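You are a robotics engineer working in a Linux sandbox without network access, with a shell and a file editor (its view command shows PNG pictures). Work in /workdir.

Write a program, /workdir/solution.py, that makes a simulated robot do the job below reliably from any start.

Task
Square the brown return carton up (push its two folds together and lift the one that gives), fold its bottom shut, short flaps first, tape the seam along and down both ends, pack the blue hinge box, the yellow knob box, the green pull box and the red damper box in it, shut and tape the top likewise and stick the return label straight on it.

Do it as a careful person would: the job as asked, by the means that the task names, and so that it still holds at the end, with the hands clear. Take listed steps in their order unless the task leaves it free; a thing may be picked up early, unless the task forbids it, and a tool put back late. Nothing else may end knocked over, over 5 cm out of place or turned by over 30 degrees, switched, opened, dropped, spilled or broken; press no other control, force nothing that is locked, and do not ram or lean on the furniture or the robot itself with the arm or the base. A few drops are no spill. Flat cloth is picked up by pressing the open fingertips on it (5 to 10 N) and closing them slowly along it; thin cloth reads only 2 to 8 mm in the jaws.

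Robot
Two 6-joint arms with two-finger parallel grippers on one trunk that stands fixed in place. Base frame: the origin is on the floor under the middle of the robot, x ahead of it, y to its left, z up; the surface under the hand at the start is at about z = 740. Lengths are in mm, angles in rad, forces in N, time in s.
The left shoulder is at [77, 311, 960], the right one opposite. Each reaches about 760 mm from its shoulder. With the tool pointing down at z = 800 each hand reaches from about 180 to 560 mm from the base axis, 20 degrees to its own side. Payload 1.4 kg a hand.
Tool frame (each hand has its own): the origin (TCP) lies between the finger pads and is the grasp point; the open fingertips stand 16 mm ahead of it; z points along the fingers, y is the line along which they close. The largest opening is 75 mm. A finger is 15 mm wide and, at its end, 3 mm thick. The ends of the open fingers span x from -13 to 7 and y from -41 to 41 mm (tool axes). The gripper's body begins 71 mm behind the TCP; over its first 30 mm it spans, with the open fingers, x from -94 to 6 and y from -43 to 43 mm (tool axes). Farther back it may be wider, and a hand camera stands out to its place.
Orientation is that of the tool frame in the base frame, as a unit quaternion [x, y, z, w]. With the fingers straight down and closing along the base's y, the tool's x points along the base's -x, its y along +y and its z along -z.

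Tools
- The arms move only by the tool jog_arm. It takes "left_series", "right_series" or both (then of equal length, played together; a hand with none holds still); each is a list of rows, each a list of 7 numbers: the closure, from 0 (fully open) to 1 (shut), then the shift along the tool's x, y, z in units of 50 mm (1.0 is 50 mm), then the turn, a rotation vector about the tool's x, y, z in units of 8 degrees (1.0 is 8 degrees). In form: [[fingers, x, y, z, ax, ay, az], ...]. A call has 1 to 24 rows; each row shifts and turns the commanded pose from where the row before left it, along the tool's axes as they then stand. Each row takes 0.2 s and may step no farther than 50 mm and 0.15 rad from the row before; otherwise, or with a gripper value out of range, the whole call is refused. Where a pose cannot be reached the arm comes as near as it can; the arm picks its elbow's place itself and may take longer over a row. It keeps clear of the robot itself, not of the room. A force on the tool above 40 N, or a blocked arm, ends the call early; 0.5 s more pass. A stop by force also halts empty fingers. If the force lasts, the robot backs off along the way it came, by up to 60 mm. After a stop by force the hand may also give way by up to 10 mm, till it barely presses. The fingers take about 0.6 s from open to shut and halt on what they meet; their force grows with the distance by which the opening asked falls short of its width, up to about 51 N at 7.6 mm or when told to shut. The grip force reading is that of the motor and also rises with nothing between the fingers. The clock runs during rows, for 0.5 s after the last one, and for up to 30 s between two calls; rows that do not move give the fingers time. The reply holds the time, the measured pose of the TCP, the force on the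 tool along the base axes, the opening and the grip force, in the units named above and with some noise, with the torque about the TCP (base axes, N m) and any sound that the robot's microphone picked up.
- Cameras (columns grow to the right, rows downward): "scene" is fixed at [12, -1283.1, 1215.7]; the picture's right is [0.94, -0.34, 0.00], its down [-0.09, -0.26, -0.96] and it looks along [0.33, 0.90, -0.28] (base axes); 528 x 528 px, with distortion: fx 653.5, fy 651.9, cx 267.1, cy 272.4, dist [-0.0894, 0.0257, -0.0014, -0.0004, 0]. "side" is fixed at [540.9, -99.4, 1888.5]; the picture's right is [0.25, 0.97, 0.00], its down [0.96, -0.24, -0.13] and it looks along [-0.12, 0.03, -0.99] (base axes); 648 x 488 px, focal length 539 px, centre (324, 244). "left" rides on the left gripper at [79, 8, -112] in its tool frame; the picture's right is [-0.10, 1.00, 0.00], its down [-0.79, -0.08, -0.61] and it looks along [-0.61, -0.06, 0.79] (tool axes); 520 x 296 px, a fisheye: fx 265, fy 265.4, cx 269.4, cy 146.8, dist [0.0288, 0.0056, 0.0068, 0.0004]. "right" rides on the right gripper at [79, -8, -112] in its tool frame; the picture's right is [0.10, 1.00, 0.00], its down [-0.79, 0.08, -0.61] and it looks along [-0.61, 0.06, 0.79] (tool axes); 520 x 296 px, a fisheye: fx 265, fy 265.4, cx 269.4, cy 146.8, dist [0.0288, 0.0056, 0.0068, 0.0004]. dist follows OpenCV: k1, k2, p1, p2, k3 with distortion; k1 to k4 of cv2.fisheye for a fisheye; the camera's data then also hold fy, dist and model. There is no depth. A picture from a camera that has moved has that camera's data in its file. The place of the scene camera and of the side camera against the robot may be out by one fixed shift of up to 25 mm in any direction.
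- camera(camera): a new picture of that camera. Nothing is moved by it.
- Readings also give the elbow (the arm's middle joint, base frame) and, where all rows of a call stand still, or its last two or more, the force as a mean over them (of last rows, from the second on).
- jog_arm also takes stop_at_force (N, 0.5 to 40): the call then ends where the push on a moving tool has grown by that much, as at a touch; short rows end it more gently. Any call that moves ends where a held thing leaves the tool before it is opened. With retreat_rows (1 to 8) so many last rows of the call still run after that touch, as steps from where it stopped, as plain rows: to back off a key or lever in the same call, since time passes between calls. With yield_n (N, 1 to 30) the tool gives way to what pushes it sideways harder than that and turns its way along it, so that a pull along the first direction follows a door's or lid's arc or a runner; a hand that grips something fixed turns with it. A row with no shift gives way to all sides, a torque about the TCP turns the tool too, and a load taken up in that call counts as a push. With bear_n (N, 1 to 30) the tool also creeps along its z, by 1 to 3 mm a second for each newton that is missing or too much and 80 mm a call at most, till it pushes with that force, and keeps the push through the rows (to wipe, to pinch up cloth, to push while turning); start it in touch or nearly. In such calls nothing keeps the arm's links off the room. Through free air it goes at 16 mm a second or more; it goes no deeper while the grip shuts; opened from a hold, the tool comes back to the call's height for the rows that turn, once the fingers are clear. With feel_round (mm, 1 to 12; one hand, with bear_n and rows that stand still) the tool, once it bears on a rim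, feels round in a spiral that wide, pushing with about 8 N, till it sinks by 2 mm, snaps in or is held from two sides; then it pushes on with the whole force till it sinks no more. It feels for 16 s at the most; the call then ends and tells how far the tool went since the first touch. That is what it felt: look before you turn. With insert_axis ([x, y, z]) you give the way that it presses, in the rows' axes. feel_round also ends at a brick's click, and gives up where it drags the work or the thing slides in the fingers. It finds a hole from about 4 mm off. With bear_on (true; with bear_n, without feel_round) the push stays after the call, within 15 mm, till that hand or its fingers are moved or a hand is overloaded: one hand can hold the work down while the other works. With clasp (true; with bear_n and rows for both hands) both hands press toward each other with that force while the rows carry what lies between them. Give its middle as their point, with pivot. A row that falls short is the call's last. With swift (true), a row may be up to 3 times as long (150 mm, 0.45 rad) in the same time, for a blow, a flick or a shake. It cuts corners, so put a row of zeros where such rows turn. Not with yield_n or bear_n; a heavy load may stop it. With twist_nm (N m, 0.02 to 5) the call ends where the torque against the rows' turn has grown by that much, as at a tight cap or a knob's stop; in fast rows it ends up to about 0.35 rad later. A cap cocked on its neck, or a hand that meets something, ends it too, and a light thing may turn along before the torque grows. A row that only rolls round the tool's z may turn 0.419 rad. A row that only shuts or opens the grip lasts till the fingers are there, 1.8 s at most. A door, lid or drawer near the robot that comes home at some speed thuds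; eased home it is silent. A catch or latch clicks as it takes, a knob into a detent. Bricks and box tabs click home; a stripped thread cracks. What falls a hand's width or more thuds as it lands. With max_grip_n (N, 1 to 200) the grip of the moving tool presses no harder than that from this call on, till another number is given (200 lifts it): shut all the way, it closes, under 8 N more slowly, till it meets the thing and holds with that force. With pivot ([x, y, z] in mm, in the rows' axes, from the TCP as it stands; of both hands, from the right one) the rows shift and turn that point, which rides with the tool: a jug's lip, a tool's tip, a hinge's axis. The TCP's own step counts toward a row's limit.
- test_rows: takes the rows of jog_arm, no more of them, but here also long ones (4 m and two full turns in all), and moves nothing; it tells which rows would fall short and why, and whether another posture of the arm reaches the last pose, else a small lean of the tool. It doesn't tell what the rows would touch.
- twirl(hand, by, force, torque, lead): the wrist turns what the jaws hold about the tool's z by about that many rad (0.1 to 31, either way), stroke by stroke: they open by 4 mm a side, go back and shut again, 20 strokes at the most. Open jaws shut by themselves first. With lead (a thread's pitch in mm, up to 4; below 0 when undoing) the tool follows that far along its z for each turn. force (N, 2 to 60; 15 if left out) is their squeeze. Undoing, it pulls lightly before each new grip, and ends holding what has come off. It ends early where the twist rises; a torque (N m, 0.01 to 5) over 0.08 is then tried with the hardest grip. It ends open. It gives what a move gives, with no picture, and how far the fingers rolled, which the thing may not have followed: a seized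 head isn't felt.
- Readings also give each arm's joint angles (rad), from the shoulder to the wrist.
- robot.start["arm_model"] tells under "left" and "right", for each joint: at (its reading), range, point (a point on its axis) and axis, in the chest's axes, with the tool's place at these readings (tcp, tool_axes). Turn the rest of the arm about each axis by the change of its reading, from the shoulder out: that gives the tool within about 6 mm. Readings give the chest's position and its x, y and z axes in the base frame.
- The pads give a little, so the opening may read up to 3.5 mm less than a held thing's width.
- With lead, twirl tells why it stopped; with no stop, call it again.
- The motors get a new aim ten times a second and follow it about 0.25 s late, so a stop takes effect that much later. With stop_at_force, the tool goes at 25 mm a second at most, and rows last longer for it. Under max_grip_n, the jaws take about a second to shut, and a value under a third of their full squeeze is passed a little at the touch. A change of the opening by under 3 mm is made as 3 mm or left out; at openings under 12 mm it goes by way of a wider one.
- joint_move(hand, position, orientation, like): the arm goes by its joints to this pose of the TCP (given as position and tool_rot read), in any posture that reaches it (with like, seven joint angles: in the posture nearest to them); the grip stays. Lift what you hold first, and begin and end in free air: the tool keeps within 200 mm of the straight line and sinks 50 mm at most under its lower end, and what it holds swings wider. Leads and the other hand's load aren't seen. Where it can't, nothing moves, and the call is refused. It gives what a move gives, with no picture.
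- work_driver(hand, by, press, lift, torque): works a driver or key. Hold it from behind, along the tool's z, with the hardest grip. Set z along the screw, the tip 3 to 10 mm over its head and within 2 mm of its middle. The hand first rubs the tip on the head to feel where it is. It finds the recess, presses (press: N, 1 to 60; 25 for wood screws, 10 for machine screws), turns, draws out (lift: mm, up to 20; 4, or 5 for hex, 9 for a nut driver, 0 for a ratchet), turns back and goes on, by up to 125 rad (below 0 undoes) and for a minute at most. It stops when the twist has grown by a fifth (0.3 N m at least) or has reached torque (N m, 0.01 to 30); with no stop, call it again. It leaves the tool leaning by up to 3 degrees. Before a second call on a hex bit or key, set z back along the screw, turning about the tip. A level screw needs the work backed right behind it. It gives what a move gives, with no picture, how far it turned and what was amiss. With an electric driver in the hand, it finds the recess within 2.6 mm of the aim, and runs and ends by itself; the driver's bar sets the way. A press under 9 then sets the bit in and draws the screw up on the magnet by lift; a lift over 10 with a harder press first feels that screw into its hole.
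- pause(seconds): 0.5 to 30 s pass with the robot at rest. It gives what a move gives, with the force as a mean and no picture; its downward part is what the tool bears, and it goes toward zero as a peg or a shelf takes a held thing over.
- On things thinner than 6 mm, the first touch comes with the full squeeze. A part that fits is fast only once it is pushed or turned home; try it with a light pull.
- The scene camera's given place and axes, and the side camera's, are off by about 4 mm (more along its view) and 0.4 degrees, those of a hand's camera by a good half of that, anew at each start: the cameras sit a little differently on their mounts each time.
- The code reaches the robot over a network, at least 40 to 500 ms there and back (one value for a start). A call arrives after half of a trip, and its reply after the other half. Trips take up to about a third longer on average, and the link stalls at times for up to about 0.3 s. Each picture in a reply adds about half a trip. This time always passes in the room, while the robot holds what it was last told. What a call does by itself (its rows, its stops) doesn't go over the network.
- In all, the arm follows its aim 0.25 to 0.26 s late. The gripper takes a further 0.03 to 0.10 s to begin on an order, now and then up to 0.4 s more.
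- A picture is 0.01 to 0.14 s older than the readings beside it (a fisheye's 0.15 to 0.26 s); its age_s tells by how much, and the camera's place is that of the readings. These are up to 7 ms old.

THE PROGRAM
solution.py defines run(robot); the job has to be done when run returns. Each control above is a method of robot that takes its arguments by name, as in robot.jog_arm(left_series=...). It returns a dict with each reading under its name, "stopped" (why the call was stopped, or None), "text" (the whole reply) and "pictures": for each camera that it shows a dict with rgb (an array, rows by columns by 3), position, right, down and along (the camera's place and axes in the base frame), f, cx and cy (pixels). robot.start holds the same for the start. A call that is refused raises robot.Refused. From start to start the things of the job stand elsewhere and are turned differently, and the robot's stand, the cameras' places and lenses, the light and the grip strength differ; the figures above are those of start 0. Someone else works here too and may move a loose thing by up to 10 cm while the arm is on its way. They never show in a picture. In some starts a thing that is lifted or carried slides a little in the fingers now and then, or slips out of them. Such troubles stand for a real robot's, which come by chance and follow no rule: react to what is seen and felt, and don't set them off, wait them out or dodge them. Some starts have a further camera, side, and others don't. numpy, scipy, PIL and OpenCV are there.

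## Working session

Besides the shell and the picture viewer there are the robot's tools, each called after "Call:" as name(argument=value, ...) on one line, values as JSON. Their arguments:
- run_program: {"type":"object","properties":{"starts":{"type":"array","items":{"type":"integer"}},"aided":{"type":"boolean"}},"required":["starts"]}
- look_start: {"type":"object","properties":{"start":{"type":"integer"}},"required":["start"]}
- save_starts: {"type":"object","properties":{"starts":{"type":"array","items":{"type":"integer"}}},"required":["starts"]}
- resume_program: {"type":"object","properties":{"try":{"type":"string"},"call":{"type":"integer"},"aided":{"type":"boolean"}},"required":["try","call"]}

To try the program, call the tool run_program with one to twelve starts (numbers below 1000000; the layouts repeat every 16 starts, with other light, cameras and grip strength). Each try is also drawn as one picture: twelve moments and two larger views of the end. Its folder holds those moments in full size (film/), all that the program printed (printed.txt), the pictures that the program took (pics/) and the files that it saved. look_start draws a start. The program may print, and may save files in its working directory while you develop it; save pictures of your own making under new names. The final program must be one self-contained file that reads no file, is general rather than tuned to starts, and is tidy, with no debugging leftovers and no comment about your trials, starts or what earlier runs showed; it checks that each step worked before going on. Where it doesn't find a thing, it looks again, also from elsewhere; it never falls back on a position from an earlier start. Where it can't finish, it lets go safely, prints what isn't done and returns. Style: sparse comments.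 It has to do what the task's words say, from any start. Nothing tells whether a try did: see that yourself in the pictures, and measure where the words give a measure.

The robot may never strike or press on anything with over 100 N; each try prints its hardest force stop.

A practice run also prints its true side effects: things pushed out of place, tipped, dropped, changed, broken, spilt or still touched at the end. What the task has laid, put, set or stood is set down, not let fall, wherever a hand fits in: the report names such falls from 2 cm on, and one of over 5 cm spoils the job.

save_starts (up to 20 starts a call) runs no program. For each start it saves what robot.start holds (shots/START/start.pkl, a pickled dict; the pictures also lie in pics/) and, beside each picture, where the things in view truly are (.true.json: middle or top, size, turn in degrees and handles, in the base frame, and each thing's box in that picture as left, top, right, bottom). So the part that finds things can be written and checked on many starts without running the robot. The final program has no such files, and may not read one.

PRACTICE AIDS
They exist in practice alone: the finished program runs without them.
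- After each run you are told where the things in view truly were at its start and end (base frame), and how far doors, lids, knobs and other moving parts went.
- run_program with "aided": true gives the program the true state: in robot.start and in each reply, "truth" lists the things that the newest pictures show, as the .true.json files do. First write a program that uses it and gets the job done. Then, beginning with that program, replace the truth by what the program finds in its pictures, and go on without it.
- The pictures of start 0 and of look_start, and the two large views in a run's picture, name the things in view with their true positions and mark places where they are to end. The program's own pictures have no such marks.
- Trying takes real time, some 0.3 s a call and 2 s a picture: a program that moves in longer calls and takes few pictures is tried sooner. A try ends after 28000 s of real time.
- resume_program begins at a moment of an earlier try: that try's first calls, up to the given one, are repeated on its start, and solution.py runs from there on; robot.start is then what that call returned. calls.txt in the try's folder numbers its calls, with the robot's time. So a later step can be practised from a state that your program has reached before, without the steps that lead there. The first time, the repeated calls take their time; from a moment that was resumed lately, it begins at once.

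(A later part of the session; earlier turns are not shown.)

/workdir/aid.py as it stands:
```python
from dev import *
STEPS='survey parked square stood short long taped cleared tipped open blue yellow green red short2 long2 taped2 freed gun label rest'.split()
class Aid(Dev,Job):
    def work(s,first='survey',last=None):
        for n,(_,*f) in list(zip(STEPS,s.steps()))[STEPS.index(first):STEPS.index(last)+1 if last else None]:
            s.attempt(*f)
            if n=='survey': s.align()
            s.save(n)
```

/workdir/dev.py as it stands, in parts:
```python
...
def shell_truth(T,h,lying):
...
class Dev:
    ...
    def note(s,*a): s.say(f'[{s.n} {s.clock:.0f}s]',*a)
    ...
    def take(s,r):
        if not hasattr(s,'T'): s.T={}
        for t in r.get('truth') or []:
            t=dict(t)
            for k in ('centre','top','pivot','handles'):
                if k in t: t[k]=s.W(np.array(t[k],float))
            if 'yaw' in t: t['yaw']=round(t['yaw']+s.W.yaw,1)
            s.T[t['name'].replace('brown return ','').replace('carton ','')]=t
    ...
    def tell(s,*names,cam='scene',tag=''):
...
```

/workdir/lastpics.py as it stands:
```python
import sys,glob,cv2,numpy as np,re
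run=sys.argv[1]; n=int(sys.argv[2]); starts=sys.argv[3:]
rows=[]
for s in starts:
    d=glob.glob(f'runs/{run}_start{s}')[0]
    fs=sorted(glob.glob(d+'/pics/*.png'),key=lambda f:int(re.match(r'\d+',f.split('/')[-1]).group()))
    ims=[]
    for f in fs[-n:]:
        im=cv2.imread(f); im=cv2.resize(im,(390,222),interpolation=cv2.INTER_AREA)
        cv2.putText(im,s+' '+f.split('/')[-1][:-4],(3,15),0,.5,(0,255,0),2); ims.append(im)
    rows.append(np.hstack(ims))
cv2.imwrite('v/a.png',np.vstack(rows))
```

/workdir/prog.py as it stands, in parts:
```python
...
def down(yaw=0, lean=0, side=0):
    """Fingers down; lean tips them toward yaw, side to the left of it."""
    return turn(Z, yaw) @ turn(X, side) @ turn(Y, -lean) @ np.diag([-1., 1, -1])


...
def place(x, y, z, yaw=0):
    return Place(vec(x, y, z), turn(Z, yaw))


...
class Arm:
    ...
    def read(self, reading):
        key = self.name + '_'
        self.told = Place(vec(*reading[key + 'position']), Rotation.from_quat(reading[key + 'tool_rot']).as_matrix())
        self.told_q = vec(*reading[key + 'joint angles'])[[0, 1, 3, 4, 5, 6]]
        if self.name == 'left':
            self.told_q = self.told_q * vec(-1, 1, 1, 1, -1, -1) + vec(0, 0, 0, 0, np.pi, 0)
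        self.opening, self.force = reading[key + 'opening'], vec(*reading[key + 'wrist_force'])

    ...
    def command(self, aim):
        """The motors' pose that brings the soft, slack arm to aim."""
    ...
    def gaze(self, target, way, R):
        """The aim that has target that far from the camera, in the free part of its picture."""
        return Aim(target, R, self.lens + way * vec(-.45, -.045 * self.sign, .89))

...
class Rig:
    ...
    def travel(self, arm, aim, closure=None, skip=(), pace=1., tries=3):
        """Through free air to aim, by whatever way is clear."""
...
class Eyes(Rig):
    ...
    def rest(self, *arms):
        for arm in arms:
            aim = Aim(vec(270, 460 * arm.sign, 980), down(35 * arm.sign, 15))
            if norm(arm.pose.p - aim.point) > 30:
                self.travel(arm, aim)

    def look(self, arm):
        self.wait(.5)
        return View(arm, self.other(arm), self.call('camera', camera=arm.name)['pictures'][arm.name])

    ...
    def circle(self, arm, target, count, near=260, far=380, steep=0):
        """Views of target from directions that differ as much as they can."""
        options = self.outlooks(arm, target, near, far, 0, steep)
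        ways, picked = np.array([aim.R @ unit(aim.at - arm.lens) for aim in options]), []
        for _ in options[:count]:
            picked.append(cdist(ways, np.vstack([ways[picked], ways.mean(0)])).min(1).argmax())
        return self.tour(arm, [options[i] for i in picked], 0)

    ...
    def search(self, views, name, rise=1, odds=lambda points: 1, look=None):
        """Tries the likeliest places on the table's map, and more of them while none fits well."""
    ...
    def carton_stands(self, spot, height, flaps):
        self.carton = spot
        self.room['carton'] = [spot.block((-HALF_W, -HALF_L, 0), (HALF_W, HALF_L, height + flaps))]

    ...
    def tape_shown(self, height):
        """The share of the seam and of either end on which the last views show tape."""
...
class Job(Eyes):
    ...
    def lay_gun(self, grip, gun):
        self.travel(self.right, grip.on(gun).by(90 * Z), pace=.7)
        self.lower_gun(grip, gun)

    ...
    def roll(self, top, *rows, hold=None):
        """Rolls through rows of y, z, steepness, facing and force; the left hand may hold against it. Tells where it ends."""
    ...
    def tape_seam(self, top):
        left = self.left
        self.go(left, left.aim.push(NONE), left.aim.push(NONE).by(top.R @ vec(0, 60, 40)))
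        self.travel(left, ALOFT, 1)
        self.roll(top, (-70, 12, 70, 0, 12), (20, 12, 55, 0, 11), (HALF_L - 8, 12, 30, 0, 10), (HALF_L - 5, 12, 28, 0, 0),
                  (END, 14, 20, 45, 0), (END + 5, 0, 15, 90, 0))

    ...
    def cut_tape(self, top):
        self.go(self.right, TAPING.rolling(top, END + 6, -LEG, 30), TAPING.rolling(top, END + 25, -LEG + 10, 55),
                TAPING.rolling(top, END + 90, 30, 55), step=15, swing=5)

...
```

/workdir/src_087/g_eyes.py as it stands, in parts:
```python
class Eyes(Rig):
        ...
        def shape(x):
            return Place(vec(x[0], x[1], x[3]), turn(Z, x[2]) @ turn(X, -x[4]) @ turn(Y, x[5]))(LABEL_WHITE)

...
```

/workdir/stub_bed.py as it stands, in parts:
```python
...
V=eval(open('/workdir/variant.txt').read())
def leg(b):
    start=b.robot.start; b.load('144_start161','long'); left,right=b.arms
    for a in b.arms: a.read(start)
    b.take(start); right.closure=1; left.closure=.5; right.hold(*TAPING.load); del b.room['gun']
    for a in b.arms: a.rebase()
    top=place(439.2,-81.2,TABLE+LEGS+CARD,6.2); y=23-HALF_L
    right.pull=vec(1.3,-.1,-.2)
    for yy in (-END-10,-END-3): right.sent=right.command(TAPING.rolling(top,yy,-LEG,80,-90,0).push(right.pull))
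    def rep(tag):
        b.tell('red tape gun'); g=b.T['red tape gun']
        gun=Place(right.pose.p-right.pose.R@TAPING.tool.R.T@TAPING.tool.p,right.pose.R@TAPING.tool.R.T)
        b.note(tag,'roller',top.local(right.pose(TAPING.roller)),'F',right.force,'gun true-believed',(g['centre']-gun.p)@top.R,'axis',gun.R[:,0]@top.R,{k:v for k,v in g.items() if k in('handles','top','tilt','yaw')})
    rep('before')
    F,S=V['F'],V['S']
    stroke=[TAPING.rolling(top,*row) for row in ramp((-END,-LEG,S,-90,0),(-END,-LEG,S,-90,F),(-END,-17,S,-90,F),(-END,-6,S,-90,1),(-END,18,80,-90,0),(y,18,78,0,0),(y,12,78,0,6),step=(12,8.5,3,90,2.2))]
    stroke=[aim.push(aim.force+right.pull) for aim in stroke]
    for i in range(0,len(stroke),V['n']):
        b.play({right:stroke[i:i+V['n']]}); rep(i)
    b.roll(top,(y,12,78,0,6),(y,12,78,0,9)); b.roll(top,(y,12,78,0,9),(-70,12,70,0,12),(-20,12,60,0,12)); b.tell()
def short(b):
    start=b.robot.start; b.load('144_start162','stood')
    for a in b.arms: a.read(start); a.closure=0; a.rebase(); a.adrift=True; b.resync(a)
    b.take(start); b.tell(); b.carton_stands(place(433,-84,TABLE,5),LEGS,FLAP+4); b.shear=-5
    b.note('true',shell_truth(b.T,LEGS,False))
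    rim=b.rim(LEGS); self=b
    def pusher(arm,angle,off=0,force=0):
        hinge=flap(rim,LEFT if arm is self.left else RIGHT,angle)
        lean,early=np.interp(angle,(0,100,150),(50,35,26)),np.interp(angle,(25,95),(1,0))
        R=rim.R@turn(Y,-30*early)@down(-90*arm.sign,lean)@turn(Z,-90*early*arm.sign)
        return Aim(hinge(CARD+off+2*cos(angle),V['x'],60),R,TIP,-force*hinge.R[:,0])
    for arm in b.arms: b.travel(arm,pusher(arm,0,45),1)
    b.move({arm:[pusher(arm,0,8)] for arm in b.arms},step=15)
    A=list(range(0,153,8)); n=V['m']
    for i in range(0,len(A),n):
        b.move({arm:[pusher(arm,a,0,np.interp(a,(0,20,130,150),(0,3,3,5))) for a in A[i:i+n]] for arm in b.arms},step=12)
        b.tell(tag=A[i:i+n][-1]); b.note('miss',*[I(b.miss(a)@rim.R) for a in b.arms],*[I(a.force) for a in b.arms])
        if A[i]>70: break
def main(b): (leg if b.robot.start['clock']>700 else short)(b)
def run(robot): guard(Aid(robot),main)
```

View /workdir/v/a.png

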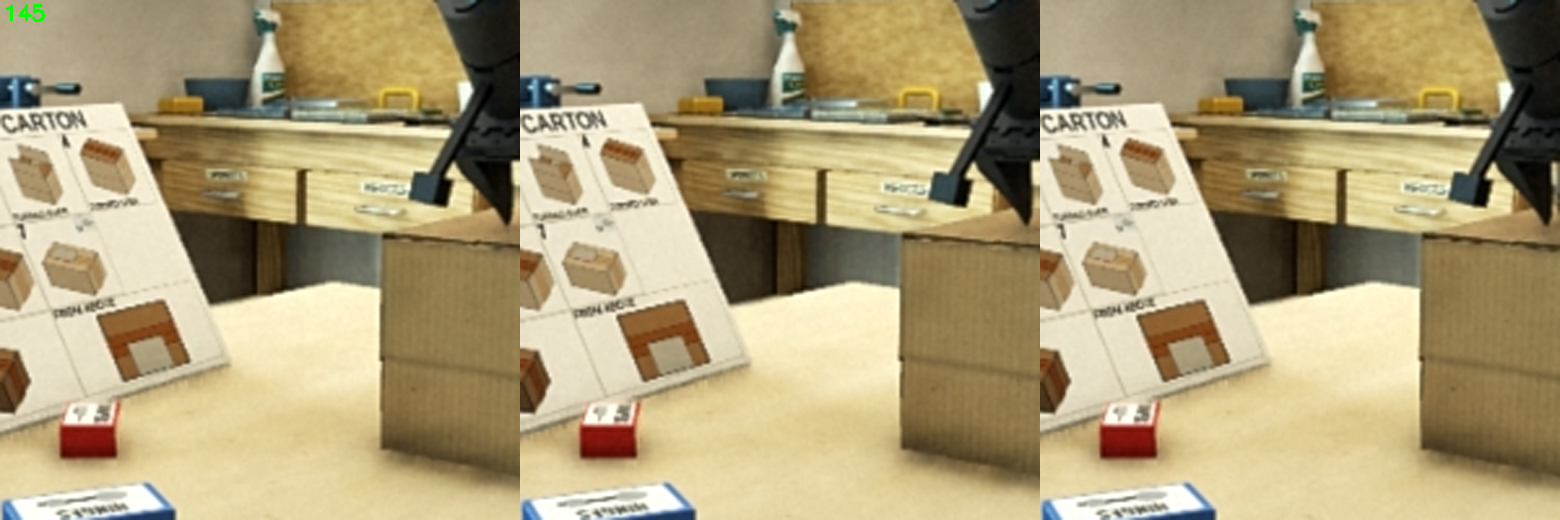

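```bash
cd /workdir && python3 - <<'E'
import glob,re
for f in sorted(glob.glob('runs/1[34]*_start*/log.txt')):
    L=open(f).read().split('\n'); o=[]
    for i,l in enumerate(L):
        if '] stroke' in l:
            pre=next(x for x in L[i::-1] if 'roller [' in x); c0=next(x for x in L[i::-1] if ' carton [' in x); c1=next(x for x in L[i:] if ' carton [' in x)
            g=lambda c:[int(v) for v in re.search(r'carton \[([^\]]*)\]',c).group(1).split()]
            t=next((x for x in L[i:] if '] tape [' in x),'')
            o.append(f"rips {L[i-1].count('rip')} y{pre.split('[')[2].split()[1]} end{l.split('stroke')[1][3:]} dy{g(c1)[1]-g(c0)[1]} {t.split('tape')[-1]} |")
    if o: print(f[5:17],*o)
E
echo "dict(F=8.5,S=80,n=24,x=0,m=24)" > variant.txt
```

```text
133_start101 rips 2 y-129 end [ -5 -95   5] dy0  [100 100 100] | rips 2 y-129 end [ -7 -96   5] dy0  [100 100 100] |
133_start102 rips 3 y-129 end [  0 -90  12] dy0  [100 100 100] |
133_start103 rips 2 y-128 end [ -7 -95   4] dy0  [100 100 100] | rips 2 y-129 end [ -9 -95   3] dy0  [100 100 100] |
133_start104 rips 2 y-129 end [ -7 -95   7] dy0  [100 100 100] | rips 2 y-129 end [ -4 -95   7] dy0  [100 100 100] |
133_start105 rips 2 y-129 end [  2 -91   8] dy0  [100 100 100] | rips 2 y-129 end [ -2 -91   6] dy0  [100 100 100] |
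133_start107 rips 2 y-128 end [ -4 -94   7] dy0  [100 100 100] | rips 3 y-129 end [ -8 -95   5] dy0  [100 100 100] |
133_start108 rips 1 y-128 end [ -4 -95   9] dy0  [100 100 100] | rips 2 y-133 end [ -6 -93   5] dy0  [100 100 100] |
133_start109 rips 2 y-129 end [ -6 -92   6] dy0  [100 100 100] | rips 3 y-129 end [ -6 -92   7] dy0  [100 100 100] |
133_start110 rips 2 y-128 end [  0 -89   9] dy0  [100 100 100] | rips 3 y-128 end [ -2 -92   7] dy0  [100 100 100] |
133_start111 rips 2 y-129 end [ -4 -91   9] dy0  [100 100 100] | rips 3 y-129 end [ -4 -95  11] dy0  [100 100 100] |
133_start112 rips 2 y-128 end [ -6 -94   9] dy0  [100 100 100] |
136_start125 rips 2 y-128 end [ -5 -93   7] dy0  [100 100 100] | rips 2 y-128 end [ -5 -93   6] dy0  [100 100 100] |
136_start126 rips 2 y-129 end [  0 -90  13] dy0  [100 100 100] | rips 3 y-130 end [  1 -92  14] dy0  [100 100 100] |
136_start127 rips 2 y-128 end [ -4 -92   9] dy0  [100 100 100] | rips 3 y-129 end [ -3 -91   8] dy0  [100 100 100] |
136_start128 rips 2 y-131 end [ -4 -91   8] dy0  [100 100 100] | rips 3 y-130 end [ -5 -93   5] dy0  [100 100 100] |
136_start129 rips 3 y-129 end [ -3 -93  10] dy0  [100 100 100] | rips 2 y-128 end [ -5 -95   7] dy-1  [100 100 100] |
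136_start130 rips 2 y-130 end [ -5 -92   9] dy0  [100 100 100] | rips 2 y-129 end [ -2 -94  10] dy0  [100 100 100] |
136_start131 rips 3 y-130 end [ -3 -93   8] dy0  [100 100 100] | rips 2 y-131 end [ -6 -92   6] dy0  [100 100 100] |
136_start132 rips 2 y-129 end [ -2 -92   8] dy0  [100 100 100] | rips 3 y-130 end [  2 -88  17] dy0  [100 100 100] |
136_start133 rips 3 y-130 end [ -2 -94   8] dy0  [100 100 100] | rips 2 y-129 end [ -7 -95   5] dy0  [100 100 100] |
136_start134 rips 2 y-129 end [ -4 -92   6] dy0  [100 100 100] | rips 2 y-129 end [ -3 -93   5] dy0  [100 100 100] |
136_start135 rips 3 y-130 end [ -3 -94  11] dy0  [100 100 100] | rips 2 y-128 end [ -4 -92   9] dy0  [100 100 100] |
136_start136 rips 2 y-130 end [  0 -92  10] dy0  [100 100 100] | rips 3 y-132 end [ -2 -91   9] dy0  [100 100 100] |
142_start149 rips 2 y-129 end [ -3 -93  10] dy0  [100 100 100] | rips 3 y-129 end [ -4 -94   9] dy0  [100 100 100] |
142_start150 rips 2 y-131 end [ -5 -95   8] dy0  [100 100 100] | rips 3 y-129 end [ -1 -94   6] dy0  [100 100 100] |
142_start151 rips 2 y-129 end [ -5 -95  11] dy0  [100 100 100] | rips 2 y-129 end [ -6 -92   7] dy0  [100 100 100] |
142_start152 rips 3 y-130 end [ -2 -93  11] dy0  [100 100 100] | rips 4 y-129 end [ -3 -94   8] dy0  [100 100 100] |
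142_start153 rips 2 y-129 end [ -2 -93  11] dy0  [100 100 100] | rips 3 y-130 end [ -3 -93   8] dy0  [100 100 100] |
142_start154 rips 2 y-129 end [ -9 -96   6] dy0  [100 100 100] | rips 2 y-130 end [ -8 -95   5] dy0  [100 100 100] |
142_start155 rips 2 y-129 end [ -2 -92   8] dy0  [100 100 100] | rips 2 y-131 end [ -6 -94   7] dy0  [100 100 100] |
142_start156 rips 2 y-128 end [ -2 -94  13] dy0  [100 100 100] | rips 3 y-131 end [ -1 -91  10] dy0  [100 100 100] |
142_start157 rips 2 y-129 end [ -4 -93  11] dy0  [100 100 100] | rips 3 y-130 end [ -1 -93   9] dy0  [100 100 100] |
142_start158 rips 2 y-130 end [ -2 -92   9] dy0  [100 100 100] | rips 3 y-132 end [  0 -89  13] dy0  [100 100 100] |
142_start159 rips 2 y-131 end [ -7 -93  10] dy0  [100 100 100] | rips 2 y-131 end [ -5 -91   7] dy0  [100 100 100] |
142_start160 rips 2 y-130 end [ -4 -92   9] dy0  [100 100 100] | rips 2 y-130 end [ -4 -91   7] dy0  [100 100 100] |
144_start161 rips 3 y-130 end [ -3 -94   6] dy0  [100 100 100] |
144_start162 rips 2 y-129 end [ -3 -93  11] dy0  [100 100 100] |
```

Call:
resume_program(try="143_start161", call=408, aided=true)

```text
start 161: the program ran to its end; ended at 773 s after 15 calls; force stops 0; side effects: return carton back bottom is still touched; return carton front bottom is still touched; rc gun is still touched; picture: runs/147_start161/film.png
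truly, at the start (base frame, mm): brown return carton middle [509.0, 154.0, 742.0], turned -93.0 degrees; blue hinge box middle [502.0, 345.0, 759.0], turned 64.0 degrees; brown return carton inside top [464.0, 156.0, 818.0], turned -93.0 degrees; yellow knob box middle [750.0, 413.0, 759.0], turned 97.0 degrees; green pull box middle [523.0, 512.0, 755.0], turned -48.0 degrees; red damper box middle [682.0, 186.0, 754.0], turned 134.0 degrees; return label middle [572.0, -398.0, 815.0], turned -61.0 degrees; brown return carton back bottom flap middle [413.0, 9.0, 751.0], turned to 0.0 degrees (shut 90.0, open 0.0); brown return carton right bottom flap middle [416.0, -27.0, 744.0], turned to -0.0 degrees (shut 90.0, open 0.0); brown return carton front bottom flap middle [420.0, 158.0, 742.0], turned to 0.0 degrees (shut 90.0, open 0.0); brown return carton back wall middle [502.0, 5.0, 751.0], turned to 178.0 degrees (shut 90.0, open 0.0); brown return carton left bottom flap middle [425.0, 193.0, 748.0], turned to 0.0 degrees (shut 90.0, open 0.0); brown return carton left wall middle [510.0, 189.0, 748.0], turned to 2.0 degrees (shut 90.0, open 0.0); brown return carton back top flap middle [591.0, 1.0, 751.0], turned to 0.0 degrees (shut 90.0, open 0.0); red tape gun middle [567.0, -196.0, 769.0], turned 2.0 degrees; brown return carton front top flap middle [597.0, 150.0, 742.0], turned to 0.0 degrees (shut 90.0, open 0.0)
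truly, at the end (base frame, mm): brown return carton middle [360.0, -93.0, 866.0], turned -85.0 degrees; blue hinge box middle [502.0, 345.0, 759.0], turned 64.0 degrees; brown return carton inside top [436.0, -86.0, 911.0], turned -85.0 degrees; yellow knob box middle [750.0, 413.0, 759.0], turned 97.0 degrees; green pull box middle [523.0, 512.0, 755.0], turned -48.0 degrees; red damper box middle [682.0, 186.0, 754.0], turned 134.0 degrees; return label middle [572.0, -398.0, 815.0], turned -61.0 degrees; brown return carton front bottom flap middle [398.0, -90.0, 917.0], turned to 90.5 degrees (shut 90.0, open 0.0); brown return carton back bottom flap middle [475.0, -78.0, 917.0], turned to 90.7 degrees (shut 90.0, open 0.0); brown return carton left bottom flap middle [431.0, -10.0, 907.0], turned to 98.6 degrees (shut 90.0, open 0.0); red tape gun middle [451.0, -122.0, 1080.0], turned -86.0 degrees; brown return carton right bottom flap middle [442.0, -157.0, 911.0], turned to 93.9 degrees (shut 90.0, open 0.0); brown return carton back wall middle [513.0, -74.0, 866.0], turned to 88.4 degrees (shut 90.0, open 0.0); brown return carton left wall middle [426.0, 28.0, 866.0], turned to 91.6 degrees (shut 90.0, open 0.0); brown return carton right wall middle [447.0, -195.0, 866.0], turned to 91.6 degrees (shut 90.0, open 0.0); brown return carton front top flap middle [361.0, -93.0, 778.0], turned to 1.7 degrees (shut 90.0, open 0.0)
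truly, parts that move: brown return carton back bottom flap turns from 90 (shut) to 0 (open) degrees: 0 at the start, 0 to 90.7 on the way, 90.7 at the end; brown return carton right bottom flap turns from 90 (shut) to 0 (open) degrees: -0 at the start, -0 to 93.9 on the way, 93.9 at the end; brown return carton front bottom flap turns from 90 (shut) to 0 (open) degrees: 0 at the start, 0 to 90.5 on the way, 90.5 at the end; brown return carton back wall turns from 90 (shut) to 0 (open) degrees: 178 at the start, 88.3 to 178 on the way, 88.4 at the end; brown return carton left bottom flap turns from 90 (shut) to 0 (open) degrees: 0 at the start, 0 to 98.6 on the way, 98.6 at the end; brown return carton left wall turns from 90 (shut) to 0 (open) degrees: 2 at the start, 2 to 91.7 on the way, 91.6 at the end; brown return carton back top flap turns from 90 (shut) to 0 (open) degrees: 0 at the start, 0 to 0 on the way, 0 at the end; brown return carton front top flap turns from 90 (shut) to 0 (open) degrees: 0 at the start, 0 to 1.9 on the way, 1.7 at the end
```

Call:
resume_program(try="143_start162", call=281, aided=true)

```text
start 162: the program ran to its end; ended at 536 s after 9 calls; force stops 0; side effects: return carton left bottom is still touched; return carton right bottom is still touched; picture: runs/148_start162/film.png
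truly, at the start (base frame, mm): brown return carton middle [481.0, 154.0, 742.0], turned -81.0 degrees; blue hinge box middle [693.0, 468.0, 759.0], turned -124.0 degrees; brown return carton inside top [437.0, 148.0, 818.0], turned -81.0 degrees; yellow knob box middle [566.0, 566.0, 759.0], turned 174.0 degrees; green pull box middle [677.0, 343.0, 755.0], turned -7.0 degrees; red damper box middle [432.0, 487.0, 754.0], turned 161.0 degrees; return label middle [706.0, -369.0, 815.0], turned -103.0 degrees; brown return carton back bottom flap middle [416.0, -7.0, 751.0], turned to 0.0 degrees (shut 90.0, open 0.0); brown return carton right bottom flap middle [425.0, -41.0, 744.0], turned to -0.0 degrees (shut 90.0, open 0.0); brown return carton front bottom flap middle [393.0, 141.0, 742.0], turned to 0.0 degrees (shut 90.0, open 0.0); brown return carton left bottom flap middle [391.0, 176.0, 748.0], turned to 0.0 degrees (shut 90.0, open 0.0); brown return carton back wall middle [503.0, 6.0, 751.0], turned to 178.0 degrees (shut 90.0, open 0.0); brown return carton right wall middle [509.0, -29.0, 744.0], turned to 2.0 degrees (shut 90.0, open 0.0); brown return carton left wall middle [475.0, 189.0, 748.0], turned to 2.0 degrees (shut 90.0, open 0.0); brown return carton back top flap middle [591.0, 20.0, 751.0], turned to 0.0 degrees (shut 90.0, open 0.0); brown return carton right top flap middle [593.0, -16.0, 744.0], turned to -0.0 degrees (shut 90.0, open 0.0)
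truly, at the end (base frame, mm): brown return carton middle [365.0, -89.0, 866.0], turned -85.0 degrees; blue hinge box middle [693.0, 468.0, 759.0], turned -124.0 degrees; brown return carton inside top [441.0, -82.0, 911.0], turned -85.0 degrees; yellow knob box middle [566.0, 566.0, 759.0], turned 174.0 degrees; green pull box middle [677.0, 343.0, 755.0], turned -7.0 degrees; red damper box middle [432.0, 487.0, 754.0], turned 161.0 degrees; return label middle [706.0, -369.0, 815.0], turned -103.0 degrees; brown return carton left bottom flap middle [433.0, 9.0, 879.0], turned to 153.6 degrees (shut 90.0, open 0.0); brown return carton right bottom flap middle [449.0, -180.0, 879.0], turned to 152.6 degrees (shut 90.0, open 0.0); brown return carton left wall middle [433.0, 26.0, 866.0], turned to 87.5 degrees (shut 90.0, open 0.0); brown return carton right wall middle [450.0, -197.0, 866.0], turned to 87.5 degrees (shut 90.0, open 0.0); brown return carton right top flap middle [450.0, -197.0, 782.0], turned to 0.0 degrees (shut 90.0, open 0.0); brown return carton left top flap middle [433.0, 26.0, 782.0], turned to 0.0 degrees (shut 90.0, open 0.0); brown return carton back wall middle [518.0, -83.0, 866.0], turned to 92.5 degrees (shut 90.0, open 0.0); brown return carton front bottom flap middle [364.0, -89.0, 955.0], turned to -1.5 degrees (shut 90.0, open 0.0); brown return carton back bottom flap middle [519.0, -83.0, 955.0], turned to -1.5 degrees (shut 90.0, open 0.0)
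truly, parts that move: brown return carton back bottom flap turns from 90 (shut) to 0 (open) degrees: 0 at the start, -1.5 to 1.4 on the way, -1.5 at the end; brown return carton right bottom flap turns from 90 (shut) to 0 (open) degrees: -0 at the start, -0.3 to 152.6 on the way, 152.6 at the end; brown return carton front bottom flap turns from 90 (shut) to 0 (open) degrees: 0 at the start, -1.5 to 0.2 on the way, -1.5 at the end; brown return carton left bottom flap turns from 90 (shut) to 0 (open) degrees: 0 at the start, 0 to 153.6 on the way, 153.6 at the end; brown return carton back wall turns from 90 (shut) to 0 (open) degrees: 178 at the start, 92.5 to 178 on the way, 92.5 at the end; brown return carton right wall turns from 90 (shut) to 0 (open) degrees: 2 at the start, 2 to 87.5 on the way, 87.5 at the end; brown return carton left wall turns from 90 (shut) to 0 (open) degrees: 2 at the start, 2 to 87.5 on the way, 87.5 at the end; brown return carton back top flap turns from 90 (shut) to 0 (open) degrees: 0 at the start, 0 to 0.3 on the way, 0.3 at the end
```

```bash
cd /workdir; cat runs/14[78]*/log.txt | cut -c1-230
```

```text
[353 667s]  carton [360 -90 866] yaw -85 tilt 90 | bb 90 bt 2 fb 90 ft 2 lb 94 lw 92 rb 94 rw 92 | red tape gun [ 462 -234 1006] -80.8 91
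[353 667s] before roller [  -0.3 -128.   -57.4] F [ 0.  -0.8 -3. ] gun true-believed [ 6.7 -1.  -4.5] axis [-0.  -0.2 -1. ] {'yaw': np.float64(-80.8), 'tilt': 91, 'handles': array([[ 457.7, -201.2, 1095. ]])}
[354 763s]  heard: rip, rip
[355 763s]  carton [360 -90 866] yaw -85 tilt 90 | bb 91 bt 2 fb 90 ft 2 lb 96 lw 92 rb 94 rw 92 | red tape gun [ 462 -192 1079] -80.8 91
[355 763s] 0 roller [  3.3 -89.9  13. ] F [-0.3 -1.1  3.9] gun true-believed [ 6.8 -2.5 -2.7] axis [-0.  -0.2 -1. ] {'yaw': np.float64(-80.8), 'tilt': 91, 'handles': array([[ 457.5, -156.2, 1167. ]])}
[357 765s] roller [  3 -90  12] [-90  12  78   0   9] [ 0.6 -0.1  0. ] [0. 0. 0.]
[360 768s]  heard: rip
[363 770s]  heard: rip
[364 771s]  right hand out of reach, approached as far as the arm can: row 1 (row 1: the arm would meet the other arm; short by 15.0 mm and 0.017 rad)
[365 772s]  right hand out of reach, approached as far as the arm can: row 1 (row 1: the arm would meet the other arm; short by 18.0 mm and 0.017 rad)
[366 773s]  right hand out of reach, approached as far as the arm can: row 1 (row 1: the arm would meet the other arm; short by 20.0 mm and 0.017 rad)
[366 773s] roller [ -1 -47  13] [-20  12  60   0  12] [-2.5  3.5  0. ] [0. 0. 0.]
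[367 773s]  carton [360 -90 866] yaw -85 tilt 90 | bb 91 bt 2 fb 90 ft 2 lb 99 lw 92 rb 94 rw 92
[262 521s]  carton [355 -85 866] yaw -85 tilt 90 | bb 1 ft 1 lw 84 rw 84
[262 521s] true [432.  -85.    5.4  -5.    1.4  -0.    0.2  -0.3]
[268 535s] 152 carton [358 -87 866] yaw -85 tilt 90 | bb -2 fb -2 ft 1 lb 154 lw 88 rb 153 rw 88
[268 535s] miss [ 3 -1 -1] [ 1 -3 -3] [ 2 -7  5] [1 7 9]
```

```bash
cd /workdir && python3 - <<'E'
import cv2,numpy as np
a=[cv2.imread(f'runs/{r}_start161/film.png') for r in (145,147)]
print(a[0].shape); h=a[0].shape[0]
cv2.imwrite('v/a.png',np.vstack([x[int(h*.55):] for x in a]))
s=open('stub_bed.py').read()
s=s.replace("b.roll(top,(y,12,78,0,9),(-70,12,70,0,12),(-20,12,60,0,12)); b.tell()","""b.roll(top,(y,12,78,0,9),(-70,12,70,0,12))
    left.sent=left.command(Aim(top(0,10,0),top.R@down(-90,45),vec(4,0,16),-18*Z)); b.carton_stands(place(439.2,-81.2,TABLE,6.2),LEGS,CARD)
    b.tape_seam(top); b.cut_tape(top); b.rest(left); b.lay_gun(TAPING,b.gun_park)
    for p in ((380,-440,1100),): b.travel(right,right.gaze(top(0,-112,-30),330,down(70,30)),0); b.look(right)""")
s=s.replace("    b.take(start); b.tell(); b.carton_stands","    b.take(start); b.tell(); b.carton_stands").replace("def main(b): (leg if b.robot.start['clock']>700 else short)(b)","def peek(b):\n    b.take(b.robot.start); b.tell(); b.note(shell_truth(b.T,LEGS,False),*[b.robot.start[k] for k in ('left_position','right_position','left_wrist_force','right_wrist_force')])\ndef main(b): (leg if b.robot.start['clock']>700 else peek if V['m']==0 else short)(b)")
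open('stub_bed.py','w').write(s)
E
cp stub_bed.py solution.py; echo "dict(F=6.5,S=80,n=24,x=0,m=0)" > variant.txt
```

```text
(1000, 1280, 3)
```

View /workdir/v/a.png

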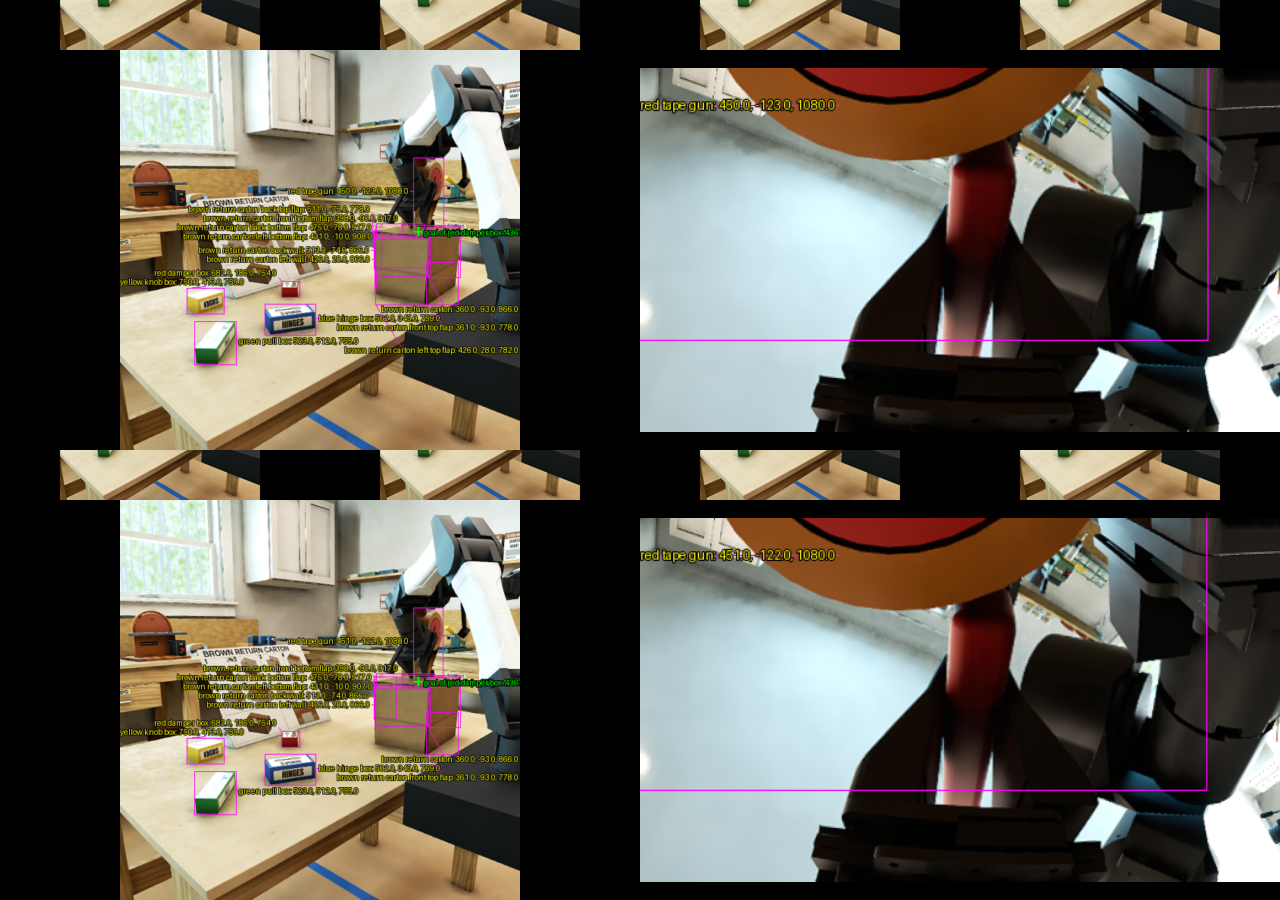

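```bash
cd /workdir && python3 - <<'E'
s=open('stub_bed.py').read()
a=s.index("    for p in ((380"); b=s.index("def short")
s=s[:a]+"    b.views=b.circle(right,top(0,-112,-60),3,300,420); b.tape_shown(LEGS)\n"+s[b:]
open('stub_bed.py','w').write(s)
E
cp stub_bed.py solution.py
```

```text
(no output)
```

Call:
resume_program(try="143_start161", call=408, aided=true)

```text
start 161: the program ran to its end; ended at 835 s after 57 calls; force stops 0; side effects: none; picture: runs/149_start161/film.png
truly, at the start (base frame, mm): brown return carton middle [509.0, 154.0, 742.0], turned -93.0 degrees; blue hinge box middle [502.0, 345.0, 759.0], turned 64.0 degrees; brown return carton inside top [464.0, 156.0, 818.0], turned -93.0 degrees; yellow knob box middle [750.0, 413.0, 759.0], turned 97.0 degrees; green pull box middle [523.0, 512.0, 755.0], turned -48.0 degrees; red damper box middle [682.0, 186.0, 754.0], turned 134.0 degrees; return label middle [572.0, -398.0, 815.0], turned -61.0 degrees; brown return carton back bottom flap middle [413.0, 9.0, 751.0], turned to 0.0 degrees (shut 90.0, open 0.0); brown return carton right bottom flap middle [416.0, -27.0, 744.0], turned to -0.0 degrees (shut 90.0, open 0.0); brown return carton front bottom flap middle [420.0, 158.0, 742.0], turned to 0.0 degrees (shut 90.0, open 0.0); brown return carton back wall middle [502.0, 5.0, 751.0], turned to 178.0 degrees (shut 90.0, open 0.0); brown return carton left bottom flap middle [425.0, 193.0, 748.0], turned to 0.0 degrees (shut 90.0, open 0.0); brown return carton left wall middle [510.0, 189.0, 748.0], turned to 2.0 degrees (shut 90.0, open 0.0); brown return carton back top flap middle [591.0, 1.0, 751.0], turned to 0.0 degrees (shut 90.0, open 0.0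); red tape gun middle [567.0, -196.0, 769.0], turned 2.0 degrees; brown return carton front top flap middle [597.0, 150.0, 742.0], turned to 0.0 degrees (shut 90.0, open 0.0)
truly, at the end (base frame, mm): brown return carton middle [364.0, -119.0, 866.0], turned -89.0 degrees; blue hinge box middle [502.0, 345.0, 759.0], turned 64.0 degrees; brown return carton inside top [441.0, -118.0, 911.0], turned -89.0 degrees; yellow knob box middle [750.0, 413.0, 759.0], turned 97.0 degrees; green pull box middle [523.0, 512.0, 755.0], turned -48.0 degrees; red damper box middle [682.0, 186.0, 754.0], turned 134.0 degrees; return label middle [572.0, -398.0, 815.0], turned -61.0 degrees; brown return carton front bottom flap middle [403.0, -118.0, 917.0], turned to 90.4 degrees (shut 90.0, open 0.0); brown return carton front top flap middle [365.0, -119.0, 778.0], turned to 1.4 degrees (shut 90.0, open 0.0); brown return carton right bottom flap middle [441.0, -189.0, 911.0], turned to 93.9 degrees (shut 90.0, open 0.0); brown return carton right wall middle [442.0, -227.0, 866.0], turned to 91.6 degrees (shut 90.0, open 0.0); brown return carton left bottom flap middle [442.0, -42.0, 910.0], turned to 95.5 degrees (shut 90.0, open 0.0); brown return carton back bottom flap middle [480.0, -113.0, 917.0], turned to 90.5 degrees (shut 90.0, open 0.0); brown return carton right top flap middle [442.0, -227.0, 782.0], turned to 0.0 degrees (shut 90.0, open 0.0); brown return carton left wall middle [440.0, -4.0, 866.0], turned to 91.6 degrees (shut 90.0, open 0.0); brown return carton left top flap middle [440.0, -4.0, 782.0], turned to -0.0 degrees (shut 90.0, open 0.0)
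truly, parts that move: brown return carton back bottom flap turns from 90 (shut) to 0 (open) degrees: 0 at the start, 0 to 90.7 on the way, 90.5 at the end; brown return carton right bottom flap turns from 90 (shut) to 0 (open) degrees: -0 at the start, -0 to 94 on the way, 93.9 at the end; brown return carton front bottom flap turns from 90 (shut) to 0 (open) degrees: 0 at the start, 0 to 90.5 on the way, 90.4 at the end; brown return carton back wall turns from 90 (shut) to 0 (open) degrees: 178 at the start, 88.3 to 178 on the way, 88.4 at the end; brown return carton left bottom flap turns from 90 (shut) to 0 (open) degrees: 0 at the start, 0 to 98.6 on the way, 95.5 at the end; brown return carton left wall turns from 90 (shut) to 0 (open) degrees: 2 at the start, 2 to 91.7 on the way, 91.6 at the end; brown return carton back top flap turns from 90 (shut) to 0 (open) degrees: 0 at the start, 0 to 2.1 on the way, 1.4 at the end; brown return carton front top flap turns from 90 (shut) to 0 (open) degrees: 0 at the start, 0 to 1.9 on the way, 1.4 at the end
```

Call:
resume_program(try="143_start162", call=284, aided=true)

```text
start 162: the program ran to its end; ended at 529 s after 1 calls; force stops 0; side effects: none; picture: runs/150_start162/film.png
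truly, at the start (base frame, mm): brown return carton middle [481.0, 154.0, 742.0], turned -81.0 degrees; blue hinge box middle [693.0, 468.0, 759.0], turned -124.0 degrees; brown return carton inside top [437.0, 148.0, 818.0], turned -81.0 degrees; yellow knob box middle [566.0, 566.0, 759.0], turned 174.0 degrees; green pull box middle [677.0, 343.0, 755.0], turned -7.0 degrees; red damper box middle [432.0, 487.0, 754.0], turned 161.0 degrees; return label middle [706.0, -369.0, 815.0], turned -103.0 degrees; brown return carton back bottom flap middle [416.0, -7.0, 751.0], turned to 0.0 degrees (shut 90.0, open 0.0); brown return carton right bottom flap middle [425.0, -41.0, 744.0], turned to -0.0 degrees (shut 90.0, open 0.0); brown return carton front bottom flap middle [393.0, 141.0, 742.0], turned to 0.0 degrees (shut 90.0, open 0.0); brown return carton left bottom flap middle [391.0, 176.0, 748.0], turned to 0.0 degrees (shut 90.0, open 0.0); brown return carton back wall middle [503.0, 6.0, 751.0], turned to 178.0 degrees (shut 90.0, open 0.0); brown return carton right wall middle [509.0, -29.0, 744.0], turned to 2.0 degrees (shut 90.0, open 0.0); brown return carton left wall middle [475.0, 189.0, 748.0], turned to 2.0 degrees (shut 90.0, open 0.0); brown return carton back top flap middle [591.0, 20.0, 751.0], turned to 0.0 degrees (shut 90.0, open 0.0); brown return carton right top flap middle [593.0, -16.0, 744.0], turned to -0.0 degrees (shut 90.0, open 0.0)
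truly, at the end (base frame, mm): brown return carton middle [362.0, -87.0, 866.0], turned -85.0 degrees; blue hinge box middle [693.0, 468.0, 759.0], turned -124.0 degrees; brown return carton inside top [438.0, -80.0, 911.0], turned -85.0 degrees; yellow knob box middle [566.0, 566.0, 759.0], turned 174.0 degrees; green pull box middle [677.0, 343.0, 755.0], turned -7.0 degrees; red damper box middle [432.0, 487.0, 754.0], turned 161.0 degrees; return label middle [706.0, -369.0, 815.0], turned -103.0 degrees; brown return carton right bottom flap middle [448.0, -198.0, 951.0], turned to -0.3 degrees (shut 90.0, open 0.0); brown return carton left bottom flap middle [429.0, 25.0, 951.0], turned to -0.0 degrees (shut 90.0, open 0.0); brown return carton right wall middle [448.0, -198.0, 866.0], turned to 84.5 degrees (shut 90.0, open 0.0); brown return carton left wall middle [429.0, 25.0, 866.0], turned to 84.5 degrees (shut 90.0, open 0.0); brown return carton front bottom flap middle [362.0, -87.0, 955.0], turned to 0.2 degrees (shut 90.0, open 0.0); brown return carton back bottom flap middle [514.0, -87.0, 955.0], turned to 1.4 degrees (shut 90.0, open 0.0); brown return carton back wall middle [515.0, -87.0, 866.0], turned to 95.5 degrees (shut 90.0, open 0.0); brown return carton right top flap middle [448.0, -198.0, 782.0], turned to 0.0 degrees (shut 90.0, open 0.0); brown return carton left top flap middle [428.0, 25.0, 782.0], turned to 0.0 degrees (shut 90.0, open 0.0)
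truly, parts that move: brown return carton back bottom flap turns from 90 (shut) to 0 (open) degrees: 0 at the start, 0 to 1.4 on the way, 1.4 at the end; brown return carton right bottom flap turns from 90 (shut) to 0 (open) degrees: -0 at the start, -0.3 to -0 on the way, -0.3 at the end; brown return carton front bottom flap turns from 90 (shut) to 0 (open) degrees: 0 at the start, 0 to 0.2 on the way, 0.2 at the end; brown return carton left bottom flap turns from 90 (shut) to 0 (open) degrees: 0 at the start, 0 to 0 on the way, -0 at the end; brown return carton back wall turns from 90 (shut) to 0 (open) degrees: 178 at the start, 95.5 to 178 on the way, 95.5 at the end; brown return carton right wall turns from 90 (shut) to 0 (open) degrees: 2 at the start, 2 to 84.5 on the way, 84.5 at the end; brown return carton left wall turns from 90 (shut) to 0 (open) degrees: 2 at the start, 2 to 84.5 on the way, 84.5 at the end; brown return carton back top flap turns from 90 (shut) to 0 (open) degrees: 0 at the start, 0 to 0.3 on the way, 0.3 at the end
```

```bash
cd /workdir; tail -n 4 runs/149*/log.txt runs/150*/log.txt | cut -c1-330; python3 lastpics.py 149 3 161
```

```text
==> runs/149_start161/log.txt <==
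[383 792s]  heard: rip
[391 800s] roller [  1 131  -3] [130   0  15  90   0] [1.3 1.  4.1] [0. 0. 0.]
[392 804s]  heard: snap
[409 834s] tape [ 70  40 100]

==> runs/150_start162/log.txt <==
[1 0s]  carton [362 -87 866] yaw -85 tilt 90 | bb 1 lw 84 rw 84
[1 0s] [438.5 -87.    5.   -5.    1.4  -0.    0.2  -0.3] [415.8, 48.3, 993.9] [448.9, -222.6, 975.1] [-2.0, 1.2, 0.2] [1.5, -1.4, -0.7]
```

View /workdir/v/a.png

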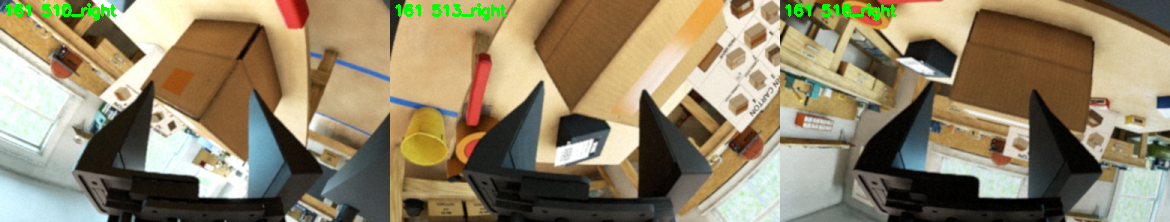

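```bash
cd /workdir && python3 - <<'E'
import cv2,numpy as np
L=[('149_start161/pics/510_right',(30,190,190,390)),('143_start161/pics/550_right',(0,80,200,380)),('143_start161/pics/875_right',(0,80,170,350)),('143_start161/pics/1003_right',(0,80,200,380)),('144_start161/pics/523_right',(0,160,150,400)),('144_start161/pics/526_right',(0,160,150,400)),('144_start161/pics/529_right',(0,160,150,400))]
rows=[]
for n,(a,b,c,d) in L:
    im=cv2.imread('runs/'+n+'.png')[a:b,c:d]; im=cv2.resize(im,(480,int(480*(b-a)/(d-c))),interpolation=cv2.INTER_CUBIC)
    t=np.log(cv2.GaussianBlur(im+np.float32(12),(0,0),1.5)); o=t[...,2]-t[...,0]
    m=cv2.applyColorMap(np.clip((o-.3)*200,0,255).astype(np.uint8),cv2.COLORMAP_JET)
    cv2.putText(im,n[:3]+n[17:],(3,15),0,.5,(0,255,0),2); rows.append(np.hstack([im,m]))
A=np.vstack(rows[:4]);B=np.vstack(rows[4:]); h=max(len(A),len(B))
cv2.imwrite('v/a.png',np.hstack([np.pad(x,((0,h-len(x)),(0,0),(0,0))) for x in (A,B)]))
E
```

```text
(no output)
```

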